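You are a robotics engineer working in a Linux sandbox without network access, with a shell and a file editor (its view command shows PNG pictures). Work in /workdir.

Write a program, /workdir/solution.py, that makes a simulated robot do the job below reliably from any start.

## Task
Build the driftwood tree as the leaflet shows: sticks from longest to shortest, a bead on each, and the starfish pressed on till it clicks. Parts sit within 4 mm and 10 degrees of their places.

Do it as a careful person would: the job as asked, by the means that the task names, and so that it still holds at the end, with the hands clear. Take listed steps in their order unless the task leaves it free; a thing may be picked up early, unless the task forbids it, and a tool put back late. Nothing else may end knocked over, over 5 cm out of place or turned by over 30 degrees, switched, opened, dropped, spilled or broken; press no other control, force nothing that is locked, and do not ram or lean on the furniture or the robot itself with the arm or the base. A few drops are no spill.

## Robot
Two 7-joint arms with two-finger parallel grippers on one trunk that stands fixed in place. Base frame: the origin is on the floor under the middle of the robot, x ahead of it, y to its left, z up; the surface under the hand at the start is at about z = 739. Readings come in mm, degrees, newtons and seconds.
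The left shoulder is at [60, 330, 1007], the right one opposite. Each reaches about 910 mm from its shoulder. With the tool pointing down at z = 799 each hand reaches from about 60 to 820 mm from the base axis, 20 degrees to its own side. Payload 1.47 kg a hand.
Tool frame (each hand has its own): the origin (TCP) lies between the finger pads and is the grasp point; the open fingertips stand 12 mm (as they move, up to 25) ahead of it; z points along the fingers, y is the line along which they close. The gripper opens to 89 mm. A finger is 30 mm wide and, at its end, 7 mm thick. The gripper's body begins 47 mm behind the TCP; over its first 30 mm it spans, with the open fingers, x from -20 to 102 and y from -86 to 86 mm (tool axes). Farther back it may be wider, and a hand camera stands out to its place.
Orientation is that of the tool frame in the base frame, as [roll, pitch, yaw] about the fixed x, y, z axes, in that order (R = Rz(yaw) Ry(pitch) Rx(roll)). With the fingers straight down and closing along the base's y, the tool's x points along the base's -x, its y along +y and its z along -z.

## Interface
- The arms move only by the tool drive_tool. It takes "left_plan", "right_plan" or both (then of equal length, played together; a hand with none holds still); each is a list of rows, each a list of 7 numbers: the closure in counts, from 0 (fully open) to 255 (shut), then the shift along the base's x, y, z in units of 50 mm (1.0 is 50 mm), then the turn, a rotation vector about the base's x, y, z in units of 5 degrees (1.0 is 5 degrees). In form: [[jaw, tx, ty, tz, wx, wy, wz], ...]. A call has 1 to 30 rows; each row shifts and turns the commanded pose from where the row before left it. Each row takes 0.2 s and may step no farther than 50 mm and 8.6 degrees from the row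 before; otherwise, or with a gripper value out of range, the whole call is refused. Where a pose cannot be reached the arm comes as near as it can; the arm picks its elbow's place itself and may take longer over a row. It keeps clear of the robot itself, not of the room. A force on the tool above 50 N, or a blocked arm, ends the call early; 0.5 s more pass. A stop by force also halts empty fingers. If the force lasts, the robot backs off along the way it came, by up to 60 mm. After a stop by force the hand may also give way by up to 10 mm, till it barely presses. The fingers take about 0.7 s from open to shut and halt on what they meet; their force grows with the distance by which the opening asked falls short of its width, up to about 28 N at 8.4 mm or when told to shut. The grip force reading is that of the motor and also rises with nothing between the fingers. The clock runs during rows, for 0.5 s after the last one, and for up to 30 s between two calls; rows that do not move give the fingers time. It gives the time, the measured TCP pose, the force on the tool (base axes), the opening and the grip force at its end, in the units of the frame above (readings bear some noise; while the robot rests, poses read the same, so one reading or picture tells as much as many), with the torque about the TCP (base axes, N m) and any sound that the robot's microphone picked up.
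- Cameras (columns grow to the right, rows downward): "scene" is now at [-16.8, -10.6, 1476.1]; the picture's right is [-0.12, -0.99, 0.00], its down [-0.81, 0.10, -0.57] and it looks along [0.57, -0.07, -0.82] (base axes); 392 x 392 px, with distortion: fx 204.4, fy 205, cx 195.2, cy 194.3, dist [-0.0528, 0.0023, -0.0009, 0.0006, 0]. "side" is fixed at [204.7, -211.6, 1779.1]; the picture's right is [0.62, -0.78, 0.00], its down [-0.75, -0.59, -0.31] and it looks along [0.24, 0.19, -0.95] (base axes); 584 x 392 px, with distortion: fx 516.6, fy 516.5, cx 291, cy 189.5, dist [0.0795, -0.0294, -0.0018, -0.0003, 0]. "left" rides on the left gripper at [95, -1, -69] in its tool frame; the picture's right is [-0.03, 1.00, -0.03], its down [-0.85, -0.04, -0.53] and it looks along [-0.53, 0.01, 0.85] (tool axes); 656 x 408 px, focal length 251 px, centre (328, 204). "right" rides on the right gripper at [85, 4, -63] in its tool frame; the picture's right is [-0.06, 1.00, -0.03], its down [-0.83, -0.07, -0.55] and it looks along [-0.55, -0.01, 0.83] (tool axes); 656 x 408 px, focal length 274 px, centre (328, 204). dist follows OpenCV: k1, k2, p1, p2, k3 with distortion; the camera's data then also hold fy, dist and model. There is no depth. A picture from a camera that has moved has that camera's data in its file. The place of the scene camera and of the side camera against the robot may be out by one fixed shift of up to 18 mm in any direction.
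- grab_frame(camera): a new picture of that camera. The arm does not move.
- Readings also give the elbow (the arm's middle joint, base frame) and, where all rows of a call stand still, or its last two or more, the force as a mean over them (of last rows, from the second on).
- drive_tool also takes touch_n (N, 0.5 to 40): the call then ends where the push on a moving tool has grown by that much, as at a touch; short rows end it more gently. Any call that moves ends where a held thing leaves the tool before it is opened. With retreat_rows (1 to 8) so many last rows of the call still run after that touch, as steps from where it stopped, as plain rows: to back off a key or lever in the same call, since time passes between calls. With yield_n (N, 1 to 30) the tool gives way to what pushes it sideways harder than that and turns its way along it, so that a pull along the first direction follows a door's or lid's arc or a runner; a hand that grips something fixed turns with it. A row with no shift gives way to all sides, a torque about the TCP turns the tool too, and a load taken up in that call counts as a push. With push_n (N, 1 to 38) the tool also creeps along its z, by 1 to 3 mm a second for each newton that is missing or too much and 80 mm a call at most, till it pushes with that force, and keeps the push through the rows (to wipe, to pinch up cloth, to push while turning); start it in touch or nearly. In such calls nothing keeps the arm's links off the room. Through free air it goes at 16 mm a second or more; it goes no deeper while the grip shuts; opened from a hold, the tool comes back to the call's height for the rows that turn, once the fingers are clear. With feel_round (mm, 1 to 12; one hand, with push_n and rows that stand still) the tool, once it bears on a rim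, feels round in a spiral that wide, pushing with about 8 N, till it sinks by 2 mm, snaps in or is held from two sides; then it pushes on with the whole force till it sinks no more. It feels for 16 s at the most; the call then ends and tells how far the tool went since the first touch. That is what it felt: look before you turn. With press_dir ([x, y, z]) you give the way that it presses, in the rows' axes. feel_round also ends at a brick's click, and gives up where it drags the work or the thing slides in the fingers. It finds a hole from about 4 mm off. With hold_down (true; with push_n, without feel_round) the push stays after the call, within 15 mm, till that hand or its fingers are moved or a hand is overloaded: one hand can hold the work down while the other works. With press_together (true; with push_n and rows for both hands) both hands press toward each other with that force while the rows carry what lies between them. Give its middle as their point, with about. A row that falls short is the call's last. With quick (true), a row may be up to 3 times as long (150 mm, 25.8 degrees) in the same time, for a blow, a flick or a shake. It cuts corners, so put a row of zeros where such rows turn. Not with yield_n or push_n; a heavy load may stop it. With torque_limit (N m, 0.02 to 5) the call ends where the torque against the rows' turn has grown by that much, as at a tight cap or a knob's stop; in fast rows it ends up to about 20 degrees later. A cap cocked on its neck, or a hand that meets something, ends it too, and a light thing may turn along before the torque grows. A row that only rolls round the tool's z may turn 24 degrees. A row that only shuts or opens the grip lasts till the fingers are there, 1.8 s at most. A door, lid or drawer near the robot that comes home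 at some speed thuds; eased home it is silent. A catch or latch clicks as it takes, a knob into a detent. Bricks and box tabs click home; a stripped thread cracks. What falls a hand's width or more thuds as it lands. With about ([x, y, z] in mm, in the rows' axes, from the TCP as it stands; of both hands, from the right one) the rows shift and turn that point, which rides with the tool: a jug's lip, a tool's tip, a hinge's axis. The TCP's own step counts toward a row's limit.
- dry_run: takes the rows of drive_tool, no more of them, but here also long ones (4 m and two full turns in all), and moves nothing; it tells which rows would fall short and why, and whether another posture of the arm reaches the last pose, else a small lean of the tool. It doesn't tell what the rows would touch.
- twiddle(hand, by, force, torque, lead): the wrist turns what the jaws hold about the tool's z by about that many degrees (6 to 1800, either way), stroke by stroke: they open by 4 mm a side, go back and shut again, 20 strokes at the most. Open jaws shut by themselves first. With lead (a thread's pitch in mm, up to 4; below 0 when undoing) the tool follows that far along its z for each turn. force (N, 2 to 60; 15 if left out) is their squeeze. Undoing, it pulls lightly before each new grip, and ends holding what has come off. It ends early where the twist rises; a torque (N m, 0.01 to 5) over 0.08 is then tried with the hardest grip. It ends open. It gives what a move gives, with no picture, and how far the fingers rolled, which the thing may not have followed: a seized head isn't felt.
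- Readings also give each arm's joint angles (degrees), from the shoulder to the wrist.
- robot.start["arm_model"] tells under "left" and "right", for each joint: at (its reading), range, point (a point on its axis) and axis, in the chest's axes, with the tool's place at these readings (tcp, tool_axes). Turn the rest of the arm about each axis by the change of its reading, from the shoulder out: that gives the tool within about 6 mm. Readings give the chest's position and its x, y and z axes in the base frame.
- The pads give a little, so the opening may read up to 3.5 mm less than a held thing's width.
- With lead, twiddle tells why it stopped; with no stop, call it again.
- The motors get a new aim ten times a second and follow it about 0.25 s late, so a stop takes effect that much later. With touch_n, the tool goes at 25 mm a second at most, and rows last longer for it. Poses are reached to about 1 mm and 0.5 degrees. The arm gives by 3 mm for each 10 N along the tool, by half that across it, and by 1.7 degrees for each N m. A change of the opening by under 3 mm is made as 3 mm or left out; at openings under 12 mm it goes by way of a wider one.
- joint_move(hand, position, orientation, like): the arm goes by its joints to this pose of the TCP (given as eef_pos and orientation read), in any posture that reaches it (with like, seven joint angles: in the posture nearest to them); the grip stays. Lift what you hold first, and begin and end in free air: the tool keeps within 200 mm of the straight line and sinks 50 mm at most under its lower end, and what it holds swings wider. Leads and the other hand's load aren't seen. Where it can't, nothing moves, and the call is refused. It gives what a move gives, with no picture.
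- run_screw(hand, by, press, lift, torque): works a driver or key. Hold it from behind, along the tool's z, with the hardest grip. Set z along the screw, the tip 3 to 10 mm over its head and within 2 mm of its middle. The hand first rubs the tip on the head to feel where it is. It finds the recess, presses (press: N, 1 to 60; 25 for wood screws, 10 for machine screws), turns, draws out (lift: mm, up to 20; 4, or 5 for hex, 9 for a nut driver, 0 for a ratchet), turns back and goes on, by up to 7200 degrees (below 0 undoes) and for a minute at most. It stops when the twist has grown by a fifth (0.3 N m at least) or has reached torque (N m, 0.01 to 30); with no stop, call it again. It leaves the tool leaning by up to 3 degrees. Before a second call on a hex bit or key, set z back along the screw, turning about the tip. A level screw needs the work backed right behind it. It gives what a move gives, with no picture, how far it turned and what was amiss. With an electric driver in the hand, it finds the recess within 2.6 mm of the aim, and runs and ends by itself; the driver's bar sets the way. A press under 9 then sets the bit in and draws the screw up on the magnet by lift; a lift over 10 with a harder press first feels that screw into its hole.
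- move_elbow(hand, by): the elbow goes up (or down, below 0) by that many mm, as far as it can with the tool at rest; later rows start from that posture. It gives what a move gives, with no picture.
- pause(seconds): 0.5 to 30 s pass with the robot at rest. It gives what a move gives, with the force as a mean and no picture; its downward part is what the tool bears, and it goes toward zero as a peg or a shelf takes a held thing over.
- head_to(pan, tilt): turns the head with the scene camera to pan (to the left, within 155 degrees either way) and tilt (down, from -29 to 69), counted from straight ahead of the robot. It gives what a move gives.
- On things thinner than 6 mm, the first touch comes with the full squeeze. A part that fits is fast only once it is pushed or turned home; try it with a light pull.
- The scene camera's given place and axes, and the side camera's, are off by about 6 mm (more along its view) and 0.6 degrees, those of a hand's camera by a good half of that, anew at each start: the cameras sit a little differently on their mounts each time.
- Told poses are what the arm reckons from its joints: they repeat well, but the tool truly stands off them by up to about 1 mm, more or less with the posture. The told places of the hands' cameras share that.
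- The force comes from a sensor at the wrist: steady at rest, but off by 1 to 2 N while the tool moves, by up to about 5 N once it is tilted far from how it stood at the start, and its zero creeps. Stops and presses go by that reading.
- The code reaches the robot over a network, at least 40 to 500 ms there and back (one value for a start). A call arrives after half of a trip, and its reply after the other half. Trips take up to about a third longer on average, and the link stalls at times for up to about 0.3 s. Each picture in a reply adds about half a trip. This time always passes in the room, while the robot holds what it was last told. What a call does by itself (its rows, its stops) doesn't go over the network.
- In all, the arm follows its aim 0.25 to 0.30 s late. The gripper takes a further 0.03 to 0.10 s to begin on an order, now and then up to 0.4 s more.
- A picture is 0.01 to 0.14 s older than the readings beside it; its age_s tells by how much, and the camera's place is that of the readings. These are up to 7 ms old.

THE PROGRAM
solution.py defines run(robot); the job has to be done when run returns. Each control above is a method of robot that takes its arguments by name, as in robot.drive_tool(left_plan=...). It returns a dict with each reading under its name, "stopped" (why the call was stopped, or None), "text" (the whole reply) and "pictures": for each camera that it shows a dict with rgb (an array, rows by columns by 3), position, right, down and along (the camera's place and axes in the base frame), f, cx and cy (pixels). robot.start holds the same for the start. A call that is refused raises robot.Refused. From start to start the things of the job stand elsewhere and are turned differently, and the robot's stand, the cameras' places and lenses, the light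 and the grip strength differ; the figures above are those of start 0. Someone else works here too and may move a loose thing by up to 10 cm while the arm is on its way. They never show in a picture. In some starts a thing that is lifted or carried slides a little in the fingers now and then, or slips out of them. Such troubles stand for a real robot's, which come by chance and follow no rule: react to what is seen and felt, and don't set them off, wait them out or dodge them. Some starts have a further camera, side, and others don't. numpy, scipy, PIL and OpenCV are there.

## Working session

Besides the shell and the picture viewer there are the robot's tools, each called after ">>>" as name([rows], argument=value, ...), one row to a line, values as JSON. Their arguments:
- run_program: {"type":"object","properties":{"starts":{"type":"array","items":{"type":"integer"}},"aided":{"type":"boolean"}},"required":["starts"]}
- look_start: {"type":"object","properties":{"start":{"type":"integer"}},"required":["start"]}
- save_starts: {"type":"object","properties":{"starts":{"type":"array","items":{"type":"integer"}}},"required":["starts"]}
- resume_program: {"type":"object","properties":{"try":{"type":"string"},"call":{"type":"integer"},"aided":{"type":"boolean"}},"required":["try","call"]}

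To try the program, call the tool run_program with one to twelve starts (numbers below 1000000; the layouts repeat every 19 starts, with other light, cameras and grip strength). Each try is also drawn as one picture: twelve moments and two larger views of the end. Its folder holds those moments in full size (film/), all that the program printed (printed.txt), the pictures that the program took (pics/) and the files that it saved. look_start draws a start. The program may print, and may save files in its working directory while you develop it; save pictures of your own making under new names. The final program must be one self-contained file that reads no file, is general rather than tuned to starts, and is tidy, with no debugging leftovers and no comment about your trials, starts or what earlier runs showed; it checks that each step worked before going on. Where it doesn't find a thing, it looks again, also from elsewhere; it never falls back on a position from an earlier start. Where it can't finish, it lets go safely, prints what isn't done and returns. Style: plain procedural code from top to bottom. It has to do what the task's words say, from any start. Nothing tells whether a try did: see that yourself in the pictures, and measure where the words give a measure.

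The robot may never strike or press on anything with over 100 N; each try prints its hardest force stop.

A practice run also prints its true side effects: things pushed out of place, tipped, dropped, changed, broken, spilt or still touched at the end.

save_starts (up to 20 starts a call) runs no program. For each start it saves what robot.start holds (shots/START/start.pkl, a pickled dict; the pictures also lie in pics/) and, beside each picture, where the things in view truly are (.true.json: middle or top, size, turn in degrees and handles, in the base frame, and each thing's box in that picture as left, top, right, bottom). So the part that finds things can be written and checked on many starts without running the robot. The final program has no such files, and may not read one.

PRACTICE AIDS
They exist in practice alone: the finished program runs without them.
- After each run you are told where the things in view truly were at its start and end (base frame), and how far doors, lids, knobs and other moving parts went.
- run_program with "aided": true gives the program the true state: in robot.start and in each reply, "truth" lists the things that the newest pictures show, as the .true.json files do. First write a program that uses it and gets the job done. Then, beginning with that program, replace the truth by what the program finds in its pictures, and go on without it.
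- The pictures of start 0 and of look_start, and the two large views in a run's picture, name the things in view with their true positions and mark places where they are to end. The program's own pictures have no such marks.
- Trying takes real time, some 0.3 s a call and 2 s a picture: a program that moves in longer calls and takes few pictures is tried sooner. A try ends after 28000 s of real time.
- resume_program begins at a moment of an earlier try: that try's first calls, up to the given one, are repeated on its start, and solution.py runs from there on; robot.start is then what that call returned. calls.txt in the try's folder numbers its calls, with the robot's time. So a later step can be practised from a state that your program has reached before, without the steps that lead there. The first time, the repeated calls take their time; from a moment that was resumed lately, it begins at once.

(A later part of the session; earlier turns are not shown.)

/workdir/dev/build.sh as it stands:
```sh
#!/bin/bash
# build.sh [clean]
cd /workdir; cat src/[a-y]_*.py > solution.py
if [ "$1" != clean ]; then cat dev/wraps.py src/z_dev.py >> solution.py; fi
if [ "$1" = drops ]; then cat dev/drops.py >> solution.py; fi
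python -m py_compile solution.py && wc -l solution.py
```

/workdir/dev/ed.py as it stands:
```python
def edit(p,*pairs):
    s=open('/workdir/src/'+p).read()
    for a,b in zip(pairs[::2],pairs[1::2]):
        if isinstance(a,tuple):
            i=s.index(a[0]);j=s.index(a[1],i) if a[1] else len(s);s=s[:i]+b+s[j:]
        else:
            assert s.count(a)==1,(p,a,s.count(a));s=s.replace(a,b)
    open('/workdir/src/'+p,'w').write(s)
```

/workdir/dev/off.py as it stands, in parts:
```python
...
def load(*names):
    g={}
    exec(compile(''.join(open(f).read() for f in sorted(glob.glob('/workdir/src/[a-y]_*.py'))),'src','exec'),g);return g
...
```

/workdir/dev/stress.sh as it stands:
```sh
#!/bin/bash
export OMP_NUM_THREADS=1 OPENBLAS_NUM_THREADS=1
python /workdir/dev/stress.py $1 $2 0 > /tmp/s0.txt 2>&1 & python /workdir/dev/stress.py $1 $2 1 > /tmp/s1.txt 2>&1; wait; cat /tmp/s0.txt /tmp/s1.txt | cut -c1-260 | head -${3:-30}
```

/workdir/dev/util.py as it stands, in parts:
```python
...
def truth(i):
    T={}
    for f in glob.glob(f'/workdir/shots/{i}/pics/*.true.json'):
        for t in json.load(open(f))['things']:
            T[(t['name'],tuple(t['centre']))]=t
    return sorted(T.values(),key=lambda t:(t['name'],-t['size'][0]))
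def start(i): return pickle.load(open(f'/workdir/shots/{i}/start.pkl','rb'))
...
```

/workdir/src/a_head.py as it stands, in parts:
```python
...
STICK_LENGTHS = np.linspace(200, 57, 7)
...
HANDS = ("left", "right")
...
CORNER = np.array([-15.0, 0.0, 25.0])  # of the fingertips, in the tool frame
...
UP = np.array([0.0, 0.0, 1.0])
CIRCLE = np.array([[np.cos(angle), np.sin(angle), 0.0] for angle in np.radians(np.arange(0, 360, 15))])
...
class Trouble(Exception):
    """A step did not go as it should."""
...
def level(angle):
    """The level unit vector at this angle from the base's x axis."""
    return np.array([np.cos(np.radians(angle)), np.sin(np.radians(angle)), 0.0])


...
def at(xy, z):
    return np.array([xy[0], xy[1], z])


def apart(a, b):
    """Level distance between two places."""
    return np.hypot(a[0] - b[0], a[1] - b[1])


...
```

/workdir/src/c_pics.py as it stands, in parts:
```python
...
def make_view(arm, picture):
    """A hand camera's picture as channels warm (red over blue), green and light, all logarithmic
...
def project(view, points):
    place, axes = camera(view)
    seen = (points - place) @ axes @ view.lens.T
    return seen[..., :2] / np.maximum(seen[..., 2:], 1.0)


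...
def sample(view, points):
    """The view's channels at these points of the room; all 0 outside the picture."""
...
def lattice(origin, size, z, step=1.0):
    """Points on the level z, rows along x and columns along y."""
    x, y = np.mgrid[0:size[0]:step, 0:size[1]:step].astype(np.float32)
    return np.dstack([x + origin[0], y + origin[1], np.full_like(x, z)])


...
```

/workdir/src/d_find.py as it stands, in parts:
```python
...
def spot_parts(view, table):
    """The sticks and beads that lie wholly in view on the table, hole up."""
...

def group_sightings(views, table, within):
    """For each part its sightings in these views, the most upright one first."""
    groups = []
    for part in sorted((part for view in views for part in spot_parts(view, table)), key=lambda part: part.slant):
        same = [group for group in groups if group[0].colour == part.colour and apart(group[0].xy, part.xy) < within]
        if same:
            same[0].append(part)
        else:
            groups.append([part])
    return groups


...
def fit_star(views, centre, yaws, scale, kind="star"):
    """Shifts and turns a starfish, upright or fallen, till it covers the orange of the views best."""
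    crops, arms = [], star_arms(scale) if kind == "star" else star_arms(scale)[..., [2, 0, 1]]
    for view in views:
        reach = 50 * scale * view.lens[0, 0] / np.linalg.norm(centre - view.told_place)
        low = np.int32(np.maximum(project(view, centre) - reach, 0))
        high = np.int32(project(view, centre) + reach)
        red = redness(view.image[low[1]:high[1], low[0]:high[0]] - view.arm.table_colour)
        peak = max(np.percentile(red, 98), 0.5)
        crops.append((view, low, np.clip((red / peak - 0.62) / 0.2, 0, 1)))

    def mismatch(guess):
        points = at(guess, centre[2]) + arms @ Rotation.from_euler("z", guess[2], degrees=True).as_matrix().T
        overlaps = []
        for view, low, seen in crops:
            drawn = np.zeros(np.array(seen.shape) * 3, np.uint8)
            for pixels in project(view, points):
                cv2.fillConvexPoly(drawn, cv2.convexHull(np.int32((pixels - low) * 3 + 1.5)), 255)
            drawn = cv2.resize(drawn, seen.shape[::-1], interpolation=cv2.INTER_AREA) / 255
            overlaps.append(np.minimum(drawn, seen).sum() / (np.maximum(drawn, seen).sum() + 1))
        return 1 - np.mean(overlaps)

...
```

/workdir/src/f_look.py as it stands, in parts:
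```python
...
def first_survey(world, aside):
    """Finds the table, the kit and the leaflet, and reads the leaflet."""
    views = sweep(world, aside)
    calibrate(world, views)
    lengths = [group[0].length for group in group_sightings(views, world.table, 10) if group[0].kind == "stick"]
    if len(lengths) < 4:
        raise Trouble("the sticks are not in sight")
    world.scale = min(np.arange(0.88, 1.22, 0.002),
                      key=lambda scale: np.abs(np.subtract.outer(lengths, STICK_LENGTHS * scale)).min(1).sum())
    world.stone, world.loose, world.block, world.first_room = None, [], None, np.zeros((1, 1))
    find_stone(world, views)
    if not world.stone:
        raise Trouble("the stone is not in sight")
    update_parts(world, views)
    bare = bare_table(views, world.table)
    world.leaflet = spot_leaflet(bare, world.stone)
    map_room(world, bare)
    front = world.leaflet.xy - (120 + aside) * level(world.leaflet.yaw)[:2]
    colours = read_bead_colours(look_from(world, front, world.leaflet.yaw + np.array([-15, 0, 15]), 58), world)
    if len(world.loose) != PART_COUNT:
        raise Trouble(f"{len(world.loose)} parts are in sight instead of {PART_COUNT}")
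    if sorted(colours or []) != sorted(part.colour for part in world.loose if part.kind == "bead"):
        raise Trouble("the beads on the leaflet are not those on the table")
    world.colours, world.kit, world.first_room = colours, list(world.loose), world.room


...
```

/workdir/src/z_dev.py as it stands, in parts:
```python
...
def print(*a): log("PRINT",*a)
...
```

```bash
cd /workdir && python - <<'EOF'
import sys; sys.path.insert(0,'/workdir/dev')
from ed import edit
edit('d_find.py',
'''    """Shifts and turns a starfish, upright or fallen, till it covers the orange of the views best."""''',
'''    """Shifts and turns a starfish, upright or fallen, till it covers the orange of the views best.
    Orange is taken in a wider and a narrower sense, as the wooden block may be nearly as red."""''',
"""        crops.append((view, low, np.clip((red / peak - 0.62) / 0.2, 0, 1)))
""",
"""        crops.append((view, low, [np.interp(red / peak, ramp, (0, 1)) for ramp in ((0.62, 0.82), (0.73, 0.85))]))
""",
("""        for view, low, seen in crops:""","""        return 1 - np.mean"""),
"""        for view, low, masks in crops:
            drawn = np.zeros(np.array(masks[0].shape) * 3, np.uint8)
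            for pixels in project(view, points):
                cv2.fillConvexPoly(drawn, cv2.convexHull(np.int32((pixels - low) * 3 + 1.5)), 255)
            drawn = cv2.resize(drawn, masks[0].shape[::-1], interpolation=cv2.INTER_AREA) / 255
            overlaps.append(max(np.minimum(drawn, seen).sum() / (np.maximum(drawn, seen).sum() + 1) for seen in masks))
""",
('''def group_sightings(''','''        same = [group'''),
'''def is_piece_of(part, stick):
    """Whether a sighting of a stick shows only some of a longer one."""
    along, across = np.array([level(stick.yaw), level(stick.yaw + 90)])[:, :2] @ (part.xy - stick.xy)
    return part.kind == "stick" and part.length < stick.length and 10 < abs(along) < stick.length / 2 and abs(across) < 10


def group_sightings(views, table, within):
    """For each part its sightings in these views, the most upright one first."""
    groups, seen = [], [part for view in views for part in spot_parts(view, table)]
    for part in sorted(seen, key=lambda part: part.slant):
        if any(is_piece_of(part, other) for other in seen):
            continue
''',
"""    return part.kind == "stick" and part.length < stick.length and 10 < abs(along) < stick.length / 2 and abs(across) < 10
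""",
"""    lies_on_it = abs(along) < stick.length / 2 and abs(across) < 10
    return lies_on_it and part.kind == "stick" and part.length < stick.length - 15
""")
EOF
time dev/stress.sh 0 plain; time dev/stress.sh 1 hot
```

```text
8  [] -0.0 gbwgbwg  [643.0, 201.0, 6.0] 2.9 
30  ['[0, 1, 2, 2, 4, 5, 6]'] 0.8 gbwgbwg  [747.0, 58.0, -5.0] 2.8 
37  [] 3.1 gbwgbwg  [667.0, 67.0, -2.0] 2.2 
done plain 21 stone yaw rms 1.0
13  [] 0.9 gbwgbwg  [687.0, -66.0, -3.0] 3.9 
36  [] 0.5 gwbgwbg  [683.0, 106.0, -1.0] 0.1 
103  ['sea g[734.0, -63.0]'] 1.4 gbwgbwg  [643.0, 200.0, 6.0] 1.3 
107 the beads on the leaflet are not those on the table [] -0.0   [719.0, -62.0, -6.0] 0.5 
done plain 20 stone yaw rms 0.8
8 14 parts are in sight instead of 15 ['starf[500.0, -91.0]'] -0.1  L4.77 w-0.06 g0.07 b0.5 n0.3 | L4.76 w-0.13 g0.00 b0.6 n3.0 [644.0, 201.0, 6.0] 2.8 
18 14 parts are in sight instead of 15 ['starf[553.0, -181.0]'] 0.2  L4.83 w-0.06 g-0.07 b0.5 n1.9 | L4.75 w-0.07 g-0.06 b0.5 n0.6 [669.0, 65.0, -2.0] -1.3 
20 14 parts are in sight instead of 15 ['starf[538.0, -243.0]'] 0.3  L4.93 w-0.08 g0.05 b0.1 n0.6 | L4.94 w-0.05 g0.03 b0.5 n2.0 [652.0, 27.0, 3.0] -0.1 
22 14 parts are in sight instead of 15 ['starf[519.0, -195.0]'] 0.7  L4.80 w-0.09 g-0.05 b0.1 n0.5 | L4.79 w-0.15 g-0.05 b0.6 n0.9 [616.0, 103.0, 4.0] 2.3 
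30  ['[0, 1, 2, 2, 4, 5, 6]'] 1.0 gbwgbwg L4.75 w-0.14 g-0.11 b0.1 n2.7 | L4.74 w-0.13 g-0.03 b0.7 n2.0 [747.0, 58.0, -5.0] 2.8 
102 14 parts are in sight instead of 15 ['starf[577.0, -114.0]'] 0.6  L4.81 w-0.10 g-0.11 b0.1 n2.8 | L4.80 w-0.10 g-0.08 b0.4 n1.0 [668.0, 87.0, 3.0] 0.1 
108 14 parts are in sight instead of 15 ['starf[514.0, -312.0]'] 1.1  L4.94 w-0.07 g0.07 b0.3 n0.6 | L4.87 w-0.06 g0.09 b0.6 n1.5 [686.0, -68.0, -3.0] 1.3 
110 14 parts are in sight instead of 15 ['starf[644.0, -283.0]'] 0.7  L4.78 w-0.12 g0.07 b0.3 n1.9 | L4.80 w-0.13 g0.05 b0.2 n0.8 [626.0, 5.0, 3.0] 3.2 
done hot 21 stone yaw rms 1.0
3 14 parts are in sight instead of 15 ['starf[519.0, -195.0]'] 1.8  L4.85 w-0.05 g-0.00 b0.4 n0.7 | L4.92 w-0.08 g0.00 b0.4 n0.7 [614.0, 103.0, 4.0] 0.5 
9 14 parts are in sight instead of 15 ['starf[483.0, -133.0]'] -0.5  L4.82 w-0.01 g-0.00 b0.1 n0.9 | L4.73 w-0.01 g-0.04 b0.4 n1.3 [657.0, 114.0, 2.0] 0.4 
11 13 parts are in sight instead of 15 ['drift[464.0, 20.0]', 'starf[594.0, -189.0]', '[0, 1, 2, 3, 4, 6]'] 0.5  L4.80 w-0.09 g0.00 b0.5 n1.2 | L4.88 w-0.11 g0.01 b0.4 n2.3 [751.0, 57.0, -5.0] 0.8 
13  [] 0.7 gbwgbwg L4.65 w-0.50 g-0.09 b0.1 n0.1 | L4.61 w-0.48 g-0.06 b0.4 n0.8 [687.0, -67.0, -3.0] 4.0 
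15  ['starf[644.0, -283.0]', '[0, 1, 2, 3, 4, 5, 6, 6]'] -1.2 gwbgwbg L4.98 w-0.03 g0.05 b0.7 n1.7 | L4.91 w-0.06 g0.04 b0.4 n2.9 [627.0, 6.0, 4.0] 0.7 
21 14 parts are in sight instead of 15 ['starf[535.0, -91.0]'] -0.6  L4.70 w-0.07 g0.09 b0.6 n0.4 | L4.78 w-0.05 g0.05 b0.0 n2.1 [691.0, 52.0, 5.0] 0.5 
28 14 parts are in sight instead of 15 ['starf[483.0, -133.0]'] -0.8  L4.84 w-0.06 g0.05 b0.6 n1.9 | L4.85 w-0.06 g0.11 b0.6 n2.2 [658.0, 116.0, 2.0] -0.9 
36 14 parts are in sight instead of 15 ['starf[482.0, -110.0]'] 0.6  L4.84 w-0.04 g-0.03 b0.6 n0.5 | L4.86 w-0.09 g-0.03 b0.3 n2.1 [685.0, 106.0, -1.0] -0.0 
103  ['sea g[734.0, -63.0]'] 1.3 gbwgbwg L4.84 w-0.06 g-0.06 b0.1 n2.1 | L4.84 w-0.07 g-0.03 b0.7 n2.1 [643.0, 199.0, 6.0] 1.3 
107 the beads on the leaflet are not those on the table [] 0.1  L4.73 w-0.04 g0.05 b0.1 n1.6 | L4.80 w-0.09 g0.02 b0.3 n1.4 [720.0, -62.0, -7.0] 0.4 
done hot 20 stone yaw rms 0.9
real	2m58.103s
user	5m31.529s
sys	0m12.596s

real	3m3.897s
user	5m41.033s
sys	0m14.498s
```

```bash
cd /workdir && python - <<'EOF'
import sys; sys.path.insert(0,'/workdir/dev')
from ed import edit
edit('d_find.py',
('''    groups, seen = [], [part for view''','''    return groups'''),
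'''    groups = []
    for part in sorted((part for view in views for part in spot_parts(view, table)), key=lambda part: part.slant):
        same = [group for group in groups if group[0].colour == part.colour and apart(group[0].xy, part.xy) < within]
        if same:
            same[0].append(part)
        elif not any(is_piece_of(part, group[0]) for group in groups):
            groups.append([part])
''')
edit('f_look.py',
'''    if sorted(colours or [])''',
'''    if len({part.number for part in world.loose if part.kind == "stick"}) != len(STICK_LENGTHS):
        raise Trouble("the sticks cannot be told apart by their lengths")
    if sorted(colours or [])''')
EOF
```

```text
(no output)
```

>>> save_starts(starts=[1000,1001,1002,1003,1004,1005,1006,1007,1008,1009,1010,1011,1012,1013,1014,1015,1016,1017,1018,1019])

```text
shots/1000: start.pkl, pics/000_scene.true.json, pics/000_right.true.json, pics/000_left.true.json, pics/000_side.true.json
shots/1001: start.pkl, pics/000_scene.true.json, pics/000_right.true.json, pics/000_left.true.json, pics/000_side.true.json
shots/1002: start.pkl, pics/000_scene.true.json, pics/000_right.true.json, pics/000_left.true.json, pics/000_side.true.json
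shots/1003: start.pkl, pics/000_scene.true.json, pics/000_right.true.json, pics/000_left.true.json, pics/000_side.true.json
shots/1004: start.pkl, pics/000_scene.true.json, pics/000_right.true.json, pics/000_left.true.json, pics/000_side.true.json
shots/1005: start.pkl, pics/000_scene.true.json, pics/000_right.true.json, pics/000_left.true.json, pics/000_side.true.json
shots/1006: start.pkl, pics/000_scene.true.json, pics/000_right.true.json, pics/000_left.true.json, pics/000_side.true.json
shots/1007: start.pkl, pics/000_scene.true.json, pics/000_right.true.json, pics/000_left.true.json, pics/000_side.true.json
shots/1008: start.pkl, pics/000_scene.true.json, pics/000_right.true.json, pics/000_left.true.json, pics/000_side.true.json
shots/1009: start.pkl, pics/000_scene.true.json, pics/000_right.true.json, pics/000_left.true.json, pics/000_side.true.json
shots/1010: start.pkl, pics/000_scene.true.json, pics/000_right.true.json, pics/000_left.true.json, pics/000_side.true.json
shots/1011: start.pkl, pics/000_scene.true.json, pics/000_right.true.json, pics/000_left.true.json, pics/000_side.true.json
shots/1012: start.pkl, pics/000_scene.true.json, pics/000_right.true.json, pics/000_left.true.json, pics/000_side.true.json
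shots/1013: start.pkl, pics/000_scene.true.json, pics/000_right.true.json, pics/000_left.true.json, pics/000_side.true.json
shots/1014: start.pkl, pics/000_scene.true.json, pics/000_right.true.json, pics/000_left.true.json, pics/000_side.true.json
shots/1015: start.pkl, pics/000_scene.true.json, pics/000_right.true.json, pics/000_left.true.json, pics/000_side.true.json
shots/1016: start.pkl, pics/000_scene.true.json, pics/000_right.true.json, pics/000_left.true.json, pics/000_side.true.json
shots/1017: start.pkl, pics/000_scene.true.json, pics/000_right.true.json, pics/000_left.true.json, pics/000_side.true.json
shots/1018: start.pkl, pics/000_scene.true.json, pics/000_right.true.json, pics/000_left.true.json, pics/000_side.true.json
shots/1019: start.pkl, pics/000_scene.true.json, pics/000_right.true.json, pics/000_left.true.json, pics/000_side.true.json
```

>>> save_starts(starts=[1020,1021,1022,1023,1024,1025,1026,1027,1028,1029,1030,1031,1032,1033,1034,1035,1036,1037,1038,1039])

```text
shots/1020: start.pkl, pics/000_scene.true.json, pics/000_right.true.json, pics/000_left.true.json, pics/000_side.true.json
shots/1021: start.pkl, pics/000_scene.true.json, pics/000_right.true.json, pics/000_left.true.json, pics/000_side.true.json
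shots/1022: start.pkl, pics/000_scene.true.json, pics/000_right.true.json, pics/000_left.true.json, pics/000_side.true.json
shots/1023: start.pkl, pics/000_scene.true.json, pics/000_right.true.json, pics/000_left.true.json, pics/000_side.true.json
shots/1024: start.pkl, pics/000_scene.true.json, pics/000_right.true.json, pics/000_left.true.json, pics/000_side.true.json
shots/1025: start.pkl, pics/000_scene.true.json, pics/000_right.true.json, pics/000_left.true.json, pics/000_side.true.json
shots/1026: start.pkl, pics/000_scene.true.json, pics/000_right.true.json, pics/000_left.true.json, pics/000_side.true.json
shots/1027: start.pkl, pics/000_scene.true.json, pics/000_right.true.json, pics/000_left.true.json, pics/000_side.true.json
shots/1028: start.pkl, pics/000_scene.true.json, pics/000_right.true.json, pics/000_left.true.json, pics/000_side.true.json
shots/1029: start.pkl, pics/000_scene.true.json, pics/000_right.true.json, pics/000_left.true.json, pics/000_side.true.json
shots/1030: start.pkl, pics/000_scene.true.json, pics/000_right.true.json, pics/000_left.true.json, pics/000_side.true.json
shots/1031: start.pkl, pics/000_scene.true.json, pics/000_right.true.json, pics/000_left.true.json, pics/000_side.true.json
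shots/1032: start.pkl, pics/000_scene.true.json, pics/000_right.true.json, pics/000_left.true.json, pics/000_side.true.json
shots/1033: start.pkl, pics/000_scene.true.json, pics/000_right.true.json, pics/000_left.true.json, pics/000_side.true.json
shots/1034: start.pkl, pics/000_scene.true.json, pics/000_right.true.json, pics/000_left.true.json, pics/000_side.true.json
shots/1035: start.pkl, pics/000_scene.true.json, pics/000_right.true.json, pics/000_left.true.json, pics/000_side.true.json
shots/1036: start.pkl, pics/000_scene.true.json, pics/000_right.true.json, pics/000_left.true.json, pics/000_side.true.json
shots/1037: start.pkl, pics/000_scene.true.json, pics/000_right.true.json, pics/000_left.true.json, pics/000_side.true.json
shots/1038: start.pkl, pics/000_scene.true.json, pics/000_right.true.json, pics/000_left.true.json, pics/000_side.true.json
shots/1039: start.pkl, pics/000_scene.true.json, pics/000_right.true.json, pics/000_left.true.json, pics/000_side.true.json
```

>>> save_starts(starts=[1040,1041,1042,1043,1044,1045,1046,1047,1048,1049,1050,1051,1052,1053,1054,1055,1056,1057,1058,1059])

```text
shots/1040: start.pkl, pics/000_scene.true.json, pics/000_right.true.json, pics/000_left.true.json, pics/000_side.true.json
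shots/1041: start.pkl, pics/000_scene.true.json, pics/000_right.true.json, pics/000_left.true.json, pics/000_side.true.json
shots/1042: start.pkl, pics/000_scene.true.json, pics/000_right.true.json, pics/000_left.true.json, pics/000_side.true.json
shots/1043: start.pkl, pics/000_scene.true.json, pics/000_right.true.json, pics/000_left.true.json, pics/000_side.true.json
shots/1044: start.pkl, pics/000_scene.true.json, pics/000_right.true.json, pics/000_left.true.json, pics/000_side.true.json
shots/1045: start.pkl, pics/000_scene.true.json, pics/000_right.true.json, pics/000_left.true.json, pics/000_side.true.json
shots/1046: start.pkl, pics/000_scene.true.json, pics/000_right.true.json, pics/000_left.true.json, pics/000_side.true.json
shots/1047: start.pkl, pics/000_scene.true.json, pics/000_right.true.json, pics/000_left.true.json, pics/000_side.true.json
shots/1048: start.pkl, pics/000_scene.true.json, pics/000_right.true.json, pics/000_left.true.json, pics/000_side.true.json
shots/1049: start.pkl, pics/000_scene.true.json, pics/000_right.true.json, pics/000_left.true.json, pics/000_side.true.json
shots/1050: start.pkl, pics/000_scene.true.json, pics/000_right.true.json, pics/000_left.true.json, pics/000_side.true.json
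shots/1051: start.pkl, pics/000_scene.true.json, pics/000_right.true.json, pics/000_left.true.json, pics/000_side.true.json
shots/1052: start.pkl, pics/000_scene.true.json, pics/000_right.true.json, pics/000_left.true.json, pics/000_side.true.json
shots/1053: start.pkl, pics/000_scene.true.json, pics/000_right.true.json, pics/000_left.true.json, pics/000_side.true.json
shots/1054: start.pkl, pics/000_scene.true.json, pics/000_right.true.json, pics/000_left.true.json, pics/000_side.true.json
shots/1055: start.pkl, pics/000_scene.true.json, pics/000_right.true.json, pics/000_left.true.json, pics/000_side.true.json
shots/1056: start.pkl, pics/000_scene.true.json, pics/000_right.true.json, pics/000_left.true.json, pics/000_side.true.json
shots/1057: start.pkl, pics/000_scene.true.json, pics/000_right.true.json, pics/000_left.true.json, pics/000_side.true.json
shots/1058: start.pkl, pics/000_scene.true.json, pics/000_right.true.json, pics/000_left.true.json, pics/000_side.true.json
shots/1059: start.pkl, pics/000_scene.true.json, pics/000_right.true.json, pics/000_left.true.json, pics/000_side.true.json
```

>>> save_starts(starts=[1060,1061,1062,1063,1064,1065,1066,1067,1068,1069,1070,1071,1072,1073,1074,1075,1076,1077,1078,1079])

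```text
shots/1060: start.pkl, pics/000_scene.true.json, pics/000_right.true.json, pics/000_left.true.json, pics/000_side.true.json
shots/1061: start.pkl, pics/000_scene.true.json, pics/000_right.true.json, pics/000_left.true.json, pics/000_side.true.json
shots/1062: start.pkl, pics/000_scene.true.json, pics/000_right.true.json, pics/000_left.true.json, pics/000_side.true.json
shots/1063: start.pkl, pics/000_scene.true.json, pics/000_right.true.json, pics/000_left.true.json, pics/000_side.true.json
shots/1064: start.pkl, pics/000_scene.true.json, pics/000_right.true.json, pics/000_left.true.json, pics/000_side.true.json
shots/1065: start.pkl, pics/000_scene.true.json, pics/000_right.true.json, pics/000_left.true.json, pics/000_side.true.json
shots/1066: start.pkl, pics/000_scene.true.json, pics/000_right.true.json, pics/000_left.true.json, pics/000_side.true.json
shots/1067: start.pkl, pics/000_scene.true.json, pics/000_right.true.json, pics/000_left.true.json, pics/000_side.true.json
shots/1068: start.pkl, pics/000_scene.true.json, pics/000_right.true.json, pics/000_left.true.json, pics/000_side.true.json
shots/1069: start.pkl, pics/000_scene.true.json, pics/000_right.true.json, pics/000_left.true.json, pics/000_side.true.json
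shots/1070: start.pkl, pics/000_scene.true.json, pics/000_right.true.json, pics/000_left.true.json, pics/000_side.true.json
shots/1071: start.pkl, pics/000_scene.true.json, pics/000_right.true.json, pics/000_left.true.json, pics/000_side.true.json
shots/1072: start.pkl, pics/000_scene.true.json, pics/000_right.true.json, pics/000_left.true.json, pics/000_side.true.json
shots/1073: start.pkl, pics/000_scene.true.json, pics/000_right.true.json, pics/000_left.true.json, pics/000_side.true.json
shots/1074: start.pkl, pics/000_scene.true.json, pics/000_right.true.json, pics/000_left.true.json, pics/000_side.true.json
shots/1075: start.pkl, pics/000_scene.true.json, pics/000_right.true.json, pics/000_left.true.json, pics/000_side.true.json
shots/1076: start.pkl, pics/000_scene.true.json, pics/000_right.true.json, pics/000_left.true.json, pics/000_side.true.json
shots/1077: start.pkl, pics/000_scene.true.json, pics/000_right.true.json, pics/000_left.true.json, pics/000_side.true.json
shots/1078: start.pkl, pics/000_scene.true.json, pics/000_right.true.json, pics/000_left.true.json, pics/000_side.true.json
shots/1079: start.pkl, pics/000_scene.true.json, pics/000_right.true.json, pics/000_left.true.json, pics/000_side.true.json
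```

>>> save_starts(starts=[1080,1081,1082,1083,1084,1085,1086,1087,1088,1089,1090,1091,1092,1093,1094,1095,1096,1097,1098,1099])

```text
shots/1080: start.pkl, pics/000_scene.true.json, pics/000_right.true.json, pics/000_left.true.json, pics/000_side.true.json
shots/1081: start.pkl, pics/000_scene.true.json, pics/000_right.true.json, pics/000_left.true.json, pics/000_side.true.json
shots/1082: start.pkl, pics/000_scene.true.json, pics/000_right.true.json, pics/000_left.true.json, pics/000_side.true.json
shots/1083: start.pkl, pics/000_scene.true.json, pics/000_right.true.json, pics/000_left.true.json, pics/000_side.true.json
shots/1084: start.pkl, pics/000_scene.true.json, pics/000_right.true.json, pics/000_left.true.json, pics/000_side.true.json
shots/1085: start.pkl, pics/000_scene.true.json, pics/000_right.true.json, pics/000_left.true.json, pics/000_side.true.json
shots/1086: start.pkl, pics/000_scene.true.json, pics/000_right.true.json, pics/000_left.true.json, pics/000_side.true.json
shots/1087: start.pkl, pics/000_scene.true.json, pics/000_right.true.json, pics/000_left.true.json, pics/000_side.true.json
shots/1088: start.pkl, pics/000_scene.true.json, pics/000_right.true.json, pics/000_left.true.json, pics/000_side.true.json
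shots/1089: start.pkl, pics/000_scene.true.json, pics/000_right.true.json, pics/000_left.true.json, pics/000_side.true.json
shots/1090: start.pkl, pics/000_scene.true.json, pics/000_right.true.json, pics/000_left.true.json, pics/000_side.true.json
shots/1091: start.pkl, pics/000_scene.true.json, pics/000_right.true.json, pics/000_left.true.json, pics/000_side.true.json
shots/1092: start.pkl, pics/000_scene.true.json, pics/000_right.true.json, pics/000_left.true.json, pics/000_side.true.json
shots/1093: start.pkl, pics/000_scene.true.json, pics/000_right.true.json, pics/000_left.true.json, pics/000_side.true.json
shots/1094: start.pkl, pics/000_scene.true.json, pics/000_right.true.json, pics/000_left.true.json, pics/000_side.true.json
shots/1095: start.pkl, pics/000_scene.true.json, pics/000_right.true.json, pics/000_left.true.json, pics/000_side.true.json
shots/1096: start.pkl, pics/000_scene.true.json, pics/000_right.true.json, pics/000_left.true.json, pics/000_side.true.json
shots/1097: start.pkl, pics/000_scene.true.json, pics/000_right.true.json, pics/000_left.true.json, pics/000_side.true.json
shots/1098: start.pkl, pics/000_scene.true.json, pics/000_right.true.json, pics/000_left.true.json, pics/000_side.true.json
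shots/1099: start.pkl, pics/000_scene.true.json, pics/000_right.true.json, pics/000_left.true.json, pics/000_side.true.json
```

>>> save_starts(starts=[1100,1101,1102,1103,1104,1105,1106,1107,1108,1109,1110,1111,1112,1113,1114,1115,1116,1117,1118,1119])

```text
shots/1100: start.pkl, pics/000_scene.true.json, pics/000_right.true.json, pics/000_left.true.json, pics/000_side.true.json
shots/1101: start.pkl, pics/000_scene.true.json, pics/000_right.true.json, pics/000_left.true.json, pics/000_side.true.json
shots/1102: start.pkl, pics/000_scene.true.json, pics/000_right.true.json, pics/000_left.true.json, pics/000_side.true.json
shots/1103: start.pkl, pics/000_scene.true.json, pics/000_right.true.json, pics/000_left.true.json, pics/000_side.true.json
shots/1104: start.pkl, pics/000_scene.true.json, pics/000_right.true.json, pics/000_left.true.json, pics/000_side.true.json
shots/1105: start.pkl, pics/000_scene.true.json, pics/000_right.true.json, pics/000_left.true.json, pics/000_side.true.json
shots/1106: start.pkl, pics/000_scene.true.json, pics/000_right.true.json, pics/000_left.true.json, pics/000_side.true.json
shots/1107: start.pkl, pics/000_scene.true.json, pics/000_right.true.json, pics/000_left.true.json, pics/000_side.true.json
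shots/1108: start.pkl, pics/000_scene.true.json, pics/000_right.true.json, pics/000_left.true.json, pics/000_side.true.json
shots/1109: start.pkl, pics/000_scene.true.json, pics/000_right.true.json, pics/000_left.true.json, pics/000_side.true.json
shots/1110: start.pkl, pics/000_scene.true.json, pics/000_right.true.json, pics/000_left.true.json, pics/000_side.true.json
shots/1111: start.pkl, pics/000_scene.true.json, pics/000_right.true.json, pics/000_left.true.json, pics/000_side.true.json
shots/1112: start.pkl, pics/000_scene.true.json, pics/000_right.true.json, pics/000_left.true.json, pics/000_side.true.json
shots/1113: start.pkl, pics/000_scene.true.json, pics/000_right.true.json, pics/000_left.true.json, pics/000_side.true.json
shots/1114: start.pkl, pics/000_scene.true.json, pics/000_right.true.json, pics/000_left.true.json, pics/000_side.true.json
shots/1115: start.pkl, pics/000_scene.true.json, pics/000_right.true.json, pics/000_left.true.json, pics/000_side.true.json
shots/1116: start.pkl, pics/000_scene.true.json, pics/000_right.true.json, pics/000_left.true.json, pics/000_side.true.json
shots/1117: start.pkl, pics/000_scene.true.json, pics/000_right.true.json, pics/000_left.true.json, pics/000_side.true.json
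shots/1118: start.pkl, pics/000_scene.true.json, pics/000_right.true.json, pics/000_left.true.json, pics/000_side.true.json
shots/1119: start.pkl, pics/000_scene.true.json, pics/000_right.true.json, pics/000_left.true.json, pics/000_side.true.json
```

```bash
cd /workdir && cat > dev/colstat.py <<'EOF'
import sys;sys.path.insert(0,'/workdir/dev')
from off import *
import os
def sviews(i):
    s=start(i);V=[]
    for h in HANDS:
        a=Record(name=h,mount=np.zeros(6),opening=88.8,table_colour=np.zeros(4,'f4'),tcp=np.array(s[h+'_eef_pos']),axes=Rotation.from_euler('xyz',s[h+'_orientation'],degrees=True).as_matrix(),heading=180)
        a.corner=a.tcp+a.axes@CORNER;v=make_view(a,s['pictures'][h]);v.rgb=s['pictures'][h]['rgb'];V.append(v)
    return V
if __name__=='__main__':
  D={}
  for i in sorted(map(int,os.listdir('shots'))):
    T=truth(i);b=[t for t in T if 'base' in t['name']][0];z=b['foot_top_z'][0];d={}
    for v in sviews(i):
        x=sample(v,lattice((300,-300),(300,600),z,3)).reshape(-1,4);x=x[(x[:,3]>.5)]
        lo=np.percentile(x[:,0],25);c=np.median(x[abs(x[:,0]-lo)<.1],0)
        for _ in range(3):c=np.median(x[np.hypot(*(x-c)[:,:2].T)<.12],0)
        v.arm.table_colour[:3]=c[:3];n=x[np.hypot(*(x-c)[:,:2].T)<.2]
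        d.setdefault('table',[]).append(c[:3]);d.setdefault('noise',[]).append(n[:,:3].std(0))
        for t in T:
            k=t['name'][:3];p=at(t['centre'],t['foot_top_z'][1]-2)
            if k=='dri': P=p+np.outer(np.r_[-.35:-.15:5j,.15:.35:5j]*t['size'][0],level(t['yaw']))
            elif k=='sea': P=p+7*CIRCLE
            elif k=='sto': P=at(p,z+38)+35*CIRCLE
            elif k=='sta': P=np.array(t['centre'])+5*UP+np.outer(np.r_[-10:10:11j],level(t['yaw']))
            else: continue
            x=sample(v,P)
            if x[:,3].min()<.5: continue
            x=np.median(x,0)[:3]
            if k=='sea': k='green' if x[1]>.22 else 'blue' if x[0]<-.2 else 'white'
            if k=='white' and x[2]<.3: continue
            d.setdefault(k,[]).append(x)
    D[i]={k:np.array(x) for k,x in d.items()};D[i]['scale']=np.array([[max(t['size'][0] for t in T if t['name'][:3]=='dri')/200,z,0]])
  pickle.dump(D,open('/tmp/col.pkl','wb'))
EOF
python dev/colstat.py; cat > /tmp/t.py <<'EOF'
import pickle,numpy as np
D=pickle.load(open('/tmp/col.pkl','rb'))
def show(k,name,f,agg=np.median):
    o=sorted((float(agg(f(d[k]))),i) for i,d in D.items() if k in d)
    print(k,name,len(o),' '.join('%.2f(%d)'%x for x in o[:4]),'.. %.2f ..'%o[len(o)//2][0],' '.join('%.2f(%d)'%x for x in o[-4:]))
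for k in 'table dri sto white green blue sta'.split():
    for j,n in enumerate('wgl'): show(k,n,lambda x:x[:,j])
show('sta','red',lambda x:x[:,0]/2-x[:,1]);show('noise','w',lambda x:x[:,0],np.max);show('scale','s',lambda x:x[:,0]);show('scale','z',lambda x:x[:,1])
EOF
python /tmp/t.py
```

```text
table w 164 -0.47(1045) -0.44(103) -0.43(1006) -0.43(1059) .. -0.26 .. -0.12(1060) -0.11(1117) -0.10(1023) -0.09(102)
table g 164 -0.11(1049) -0.10(1016) -0.10(1100) -0.08(1055) .. 0.02 .. 0.09(1099) 0.10(18) 0.11(1108) 0.12(1088)
table l 164 4.13(1078) 4.16(35) 4.16(4) 4.16(100) .. 4.42 .. 4.73(19) 4.73(1066) 4.76(0) 4.78(1083)
dri w 164 0.42(22) 0.42(1025) 0.43(1071) 0.43(1118) .. 0.53 .. 0.66(1082) 0.67(9) 0.67(1016) 0.68(1049)
dri g 164 -0.07(1108) -0.06(1032) -0.06(17) -0.05(1015) .. 0.02 .. 0.10(1044) 0.11(1055) 0.12(1016) 0.13(1049)
dri l 164 0.09(13) 0.13(1044) 0.13(1075) 0.13(1066) .. 0.36 .. 0.57(1027) 0.58(1053) 0.61(1017) 0.65(1074)
sto w 158 0.27(1108) 0.31(1031) 0.31(1051) 0.31(1015) .. 0.39 .. 0.48(1113) 0.49(1016) 0.49(1082) 0.49(1049)
sto g 158 -0.07(30) -0.07(18) -0.06(1032) -0.06(1108) .. 0.01 .. 0.08(20) 0.09(1016) 0.09(1049) 0.10(1055)
sto l 158 -0.06(1080) 0.02(1083) 0.03(1018) 0.04(19) .. 0.31 .. 0.52(1031) 0.53(31) 0.54(4) 0.54(1079)
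white w 158 0.23(1108) 0.26(22) 0.26(1118) 0.26(1050) .. 0.33 .. 0.44(1034) 0.44(1016) 0.45(1049) 0.45(1035)
white g 158 -0.05(18) -0.05(2) -0.05(1108) -0.05(1032) .. 0.02 .. 0.09(1064) 0.10(1016) 0.10(1055) 0.11(1049)
white l 158 0.30(1083) 0.31(110) 0.32(1045) 0.34(1116) .. 0.71 .. 0.98(5) 0.99(1012) 0.99(6) 1.01(1003)
green w 164 -0.18(1025) -0.10(1036) -0.07(10) -0.06(1067) .. 0.14 .. 0.32(1034) 0.32(1048) 0.35(1059) 0.37(1013)
green g 164 0.37(1116) 0.44(110) 0.45(19) 0.46(1) .. 0.62 .. 0.83(20) 0.84(1035) 0.84(1013) 0.91(1049)
green l 164 -0.51(1052) -0.36(1079) -0.35(1083) -0.35(20) .. -0.04 .. 0.20(1057) 0.21(1012) 0.24(1019) 0.25(11)
blue w 161 -0.99(1033) -0.98(1008) -0.97(1013) -0.96(1024) .. -0.72 .. -0.52(1014) -0.51(19) -0.48(110) -0.45(1116)
blue g 161 -0.29(1036) -0.27(10) -0.22(1025) -0.22(1094) .. -0.08 .. 0.06(1090) 0.06(1062) 0.07(1055) 0.09(20)
blue l 161 -0.44(105) -0.42(1112) -0.37(20) -0.34(1052) .. -0.01 .. 0.34(1084) 0.35(1115) 0.36(5) 0.39(1020)
sta w 164 0.95(1108) 0.95(107) 1.03(1031) 1.05(0) .. 1.45 .. 1.95(1029) 2.00(1078) 2.01(1073) 2.02(1098)
sta g 164 -0.24(1108) -0.23(1013) -0.21(1031) -0.20(1001) .. 0.01 .. 0.25(36) 0.27(1086) 0.31(1078) 0.32(1073)
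sta l 164 -0.26(1085) -0.21(1067) -0.21(1052) -0.12(20) .. 0.26 .. 0.58(1118) 0.58(1081) 0.60(16) 0.72(1024)
sta red 164 0.50(1043) 0.54(1090) 0.54(1075) 0.56(1024) .. 0.72 .. 0.87(1084) 0.89(1035) 0.89(1068) 0.89(1032)
noise w 164 0.03(1071) 0.03(1018) 0.03(38) 0.03(0) .. 0.04 .. 0.05(24) 0.05(18) 0.05(1006) 0.05(6)
scale s 164 0.98(4) 0.98(7) 0.98(102) 0.98(1011) .. 1.02 .. 1.13(1050) 1.13(1069) 1.13(1088) 1.13(1107)
scale z 164 730.00(13) 730.00(108) 730.00(1001) 730.00(1020) .. 739.00 .. 748.00(1050) 748.00(1069) 748.00(1088) 748.00(1107)
```

```bash
cd /workdir && dev/build.sh; cat dev/sum.sh
```

```text
1622 solution.py
#!/bin/bash
# sum.sh RUN : outcome of each start
for d in $(ls -dv /workdir/runs/$1_start*); do echo "== ${d##*start}: asides $(grep -c '>lay_aside' $d/log.txt) dry $(grep -c DRY $d/log.txt) refused $(grep -c REFUSED $d/log.txt)"; grep -e PRINT -e JUDGE -e Traceback -e Error -e "END real" -e "-> False" -e "is_on_tree" $d/log.txt | sed 's/PRINT //' | cut -c1-170 | head -${2:-14}; grep -o -e "^[0-9]* .*leant[^']*" -e "^[0-9]* .*thud" $d/log.txt | sed -E 's/ F .*\{//' | head -4; done
```

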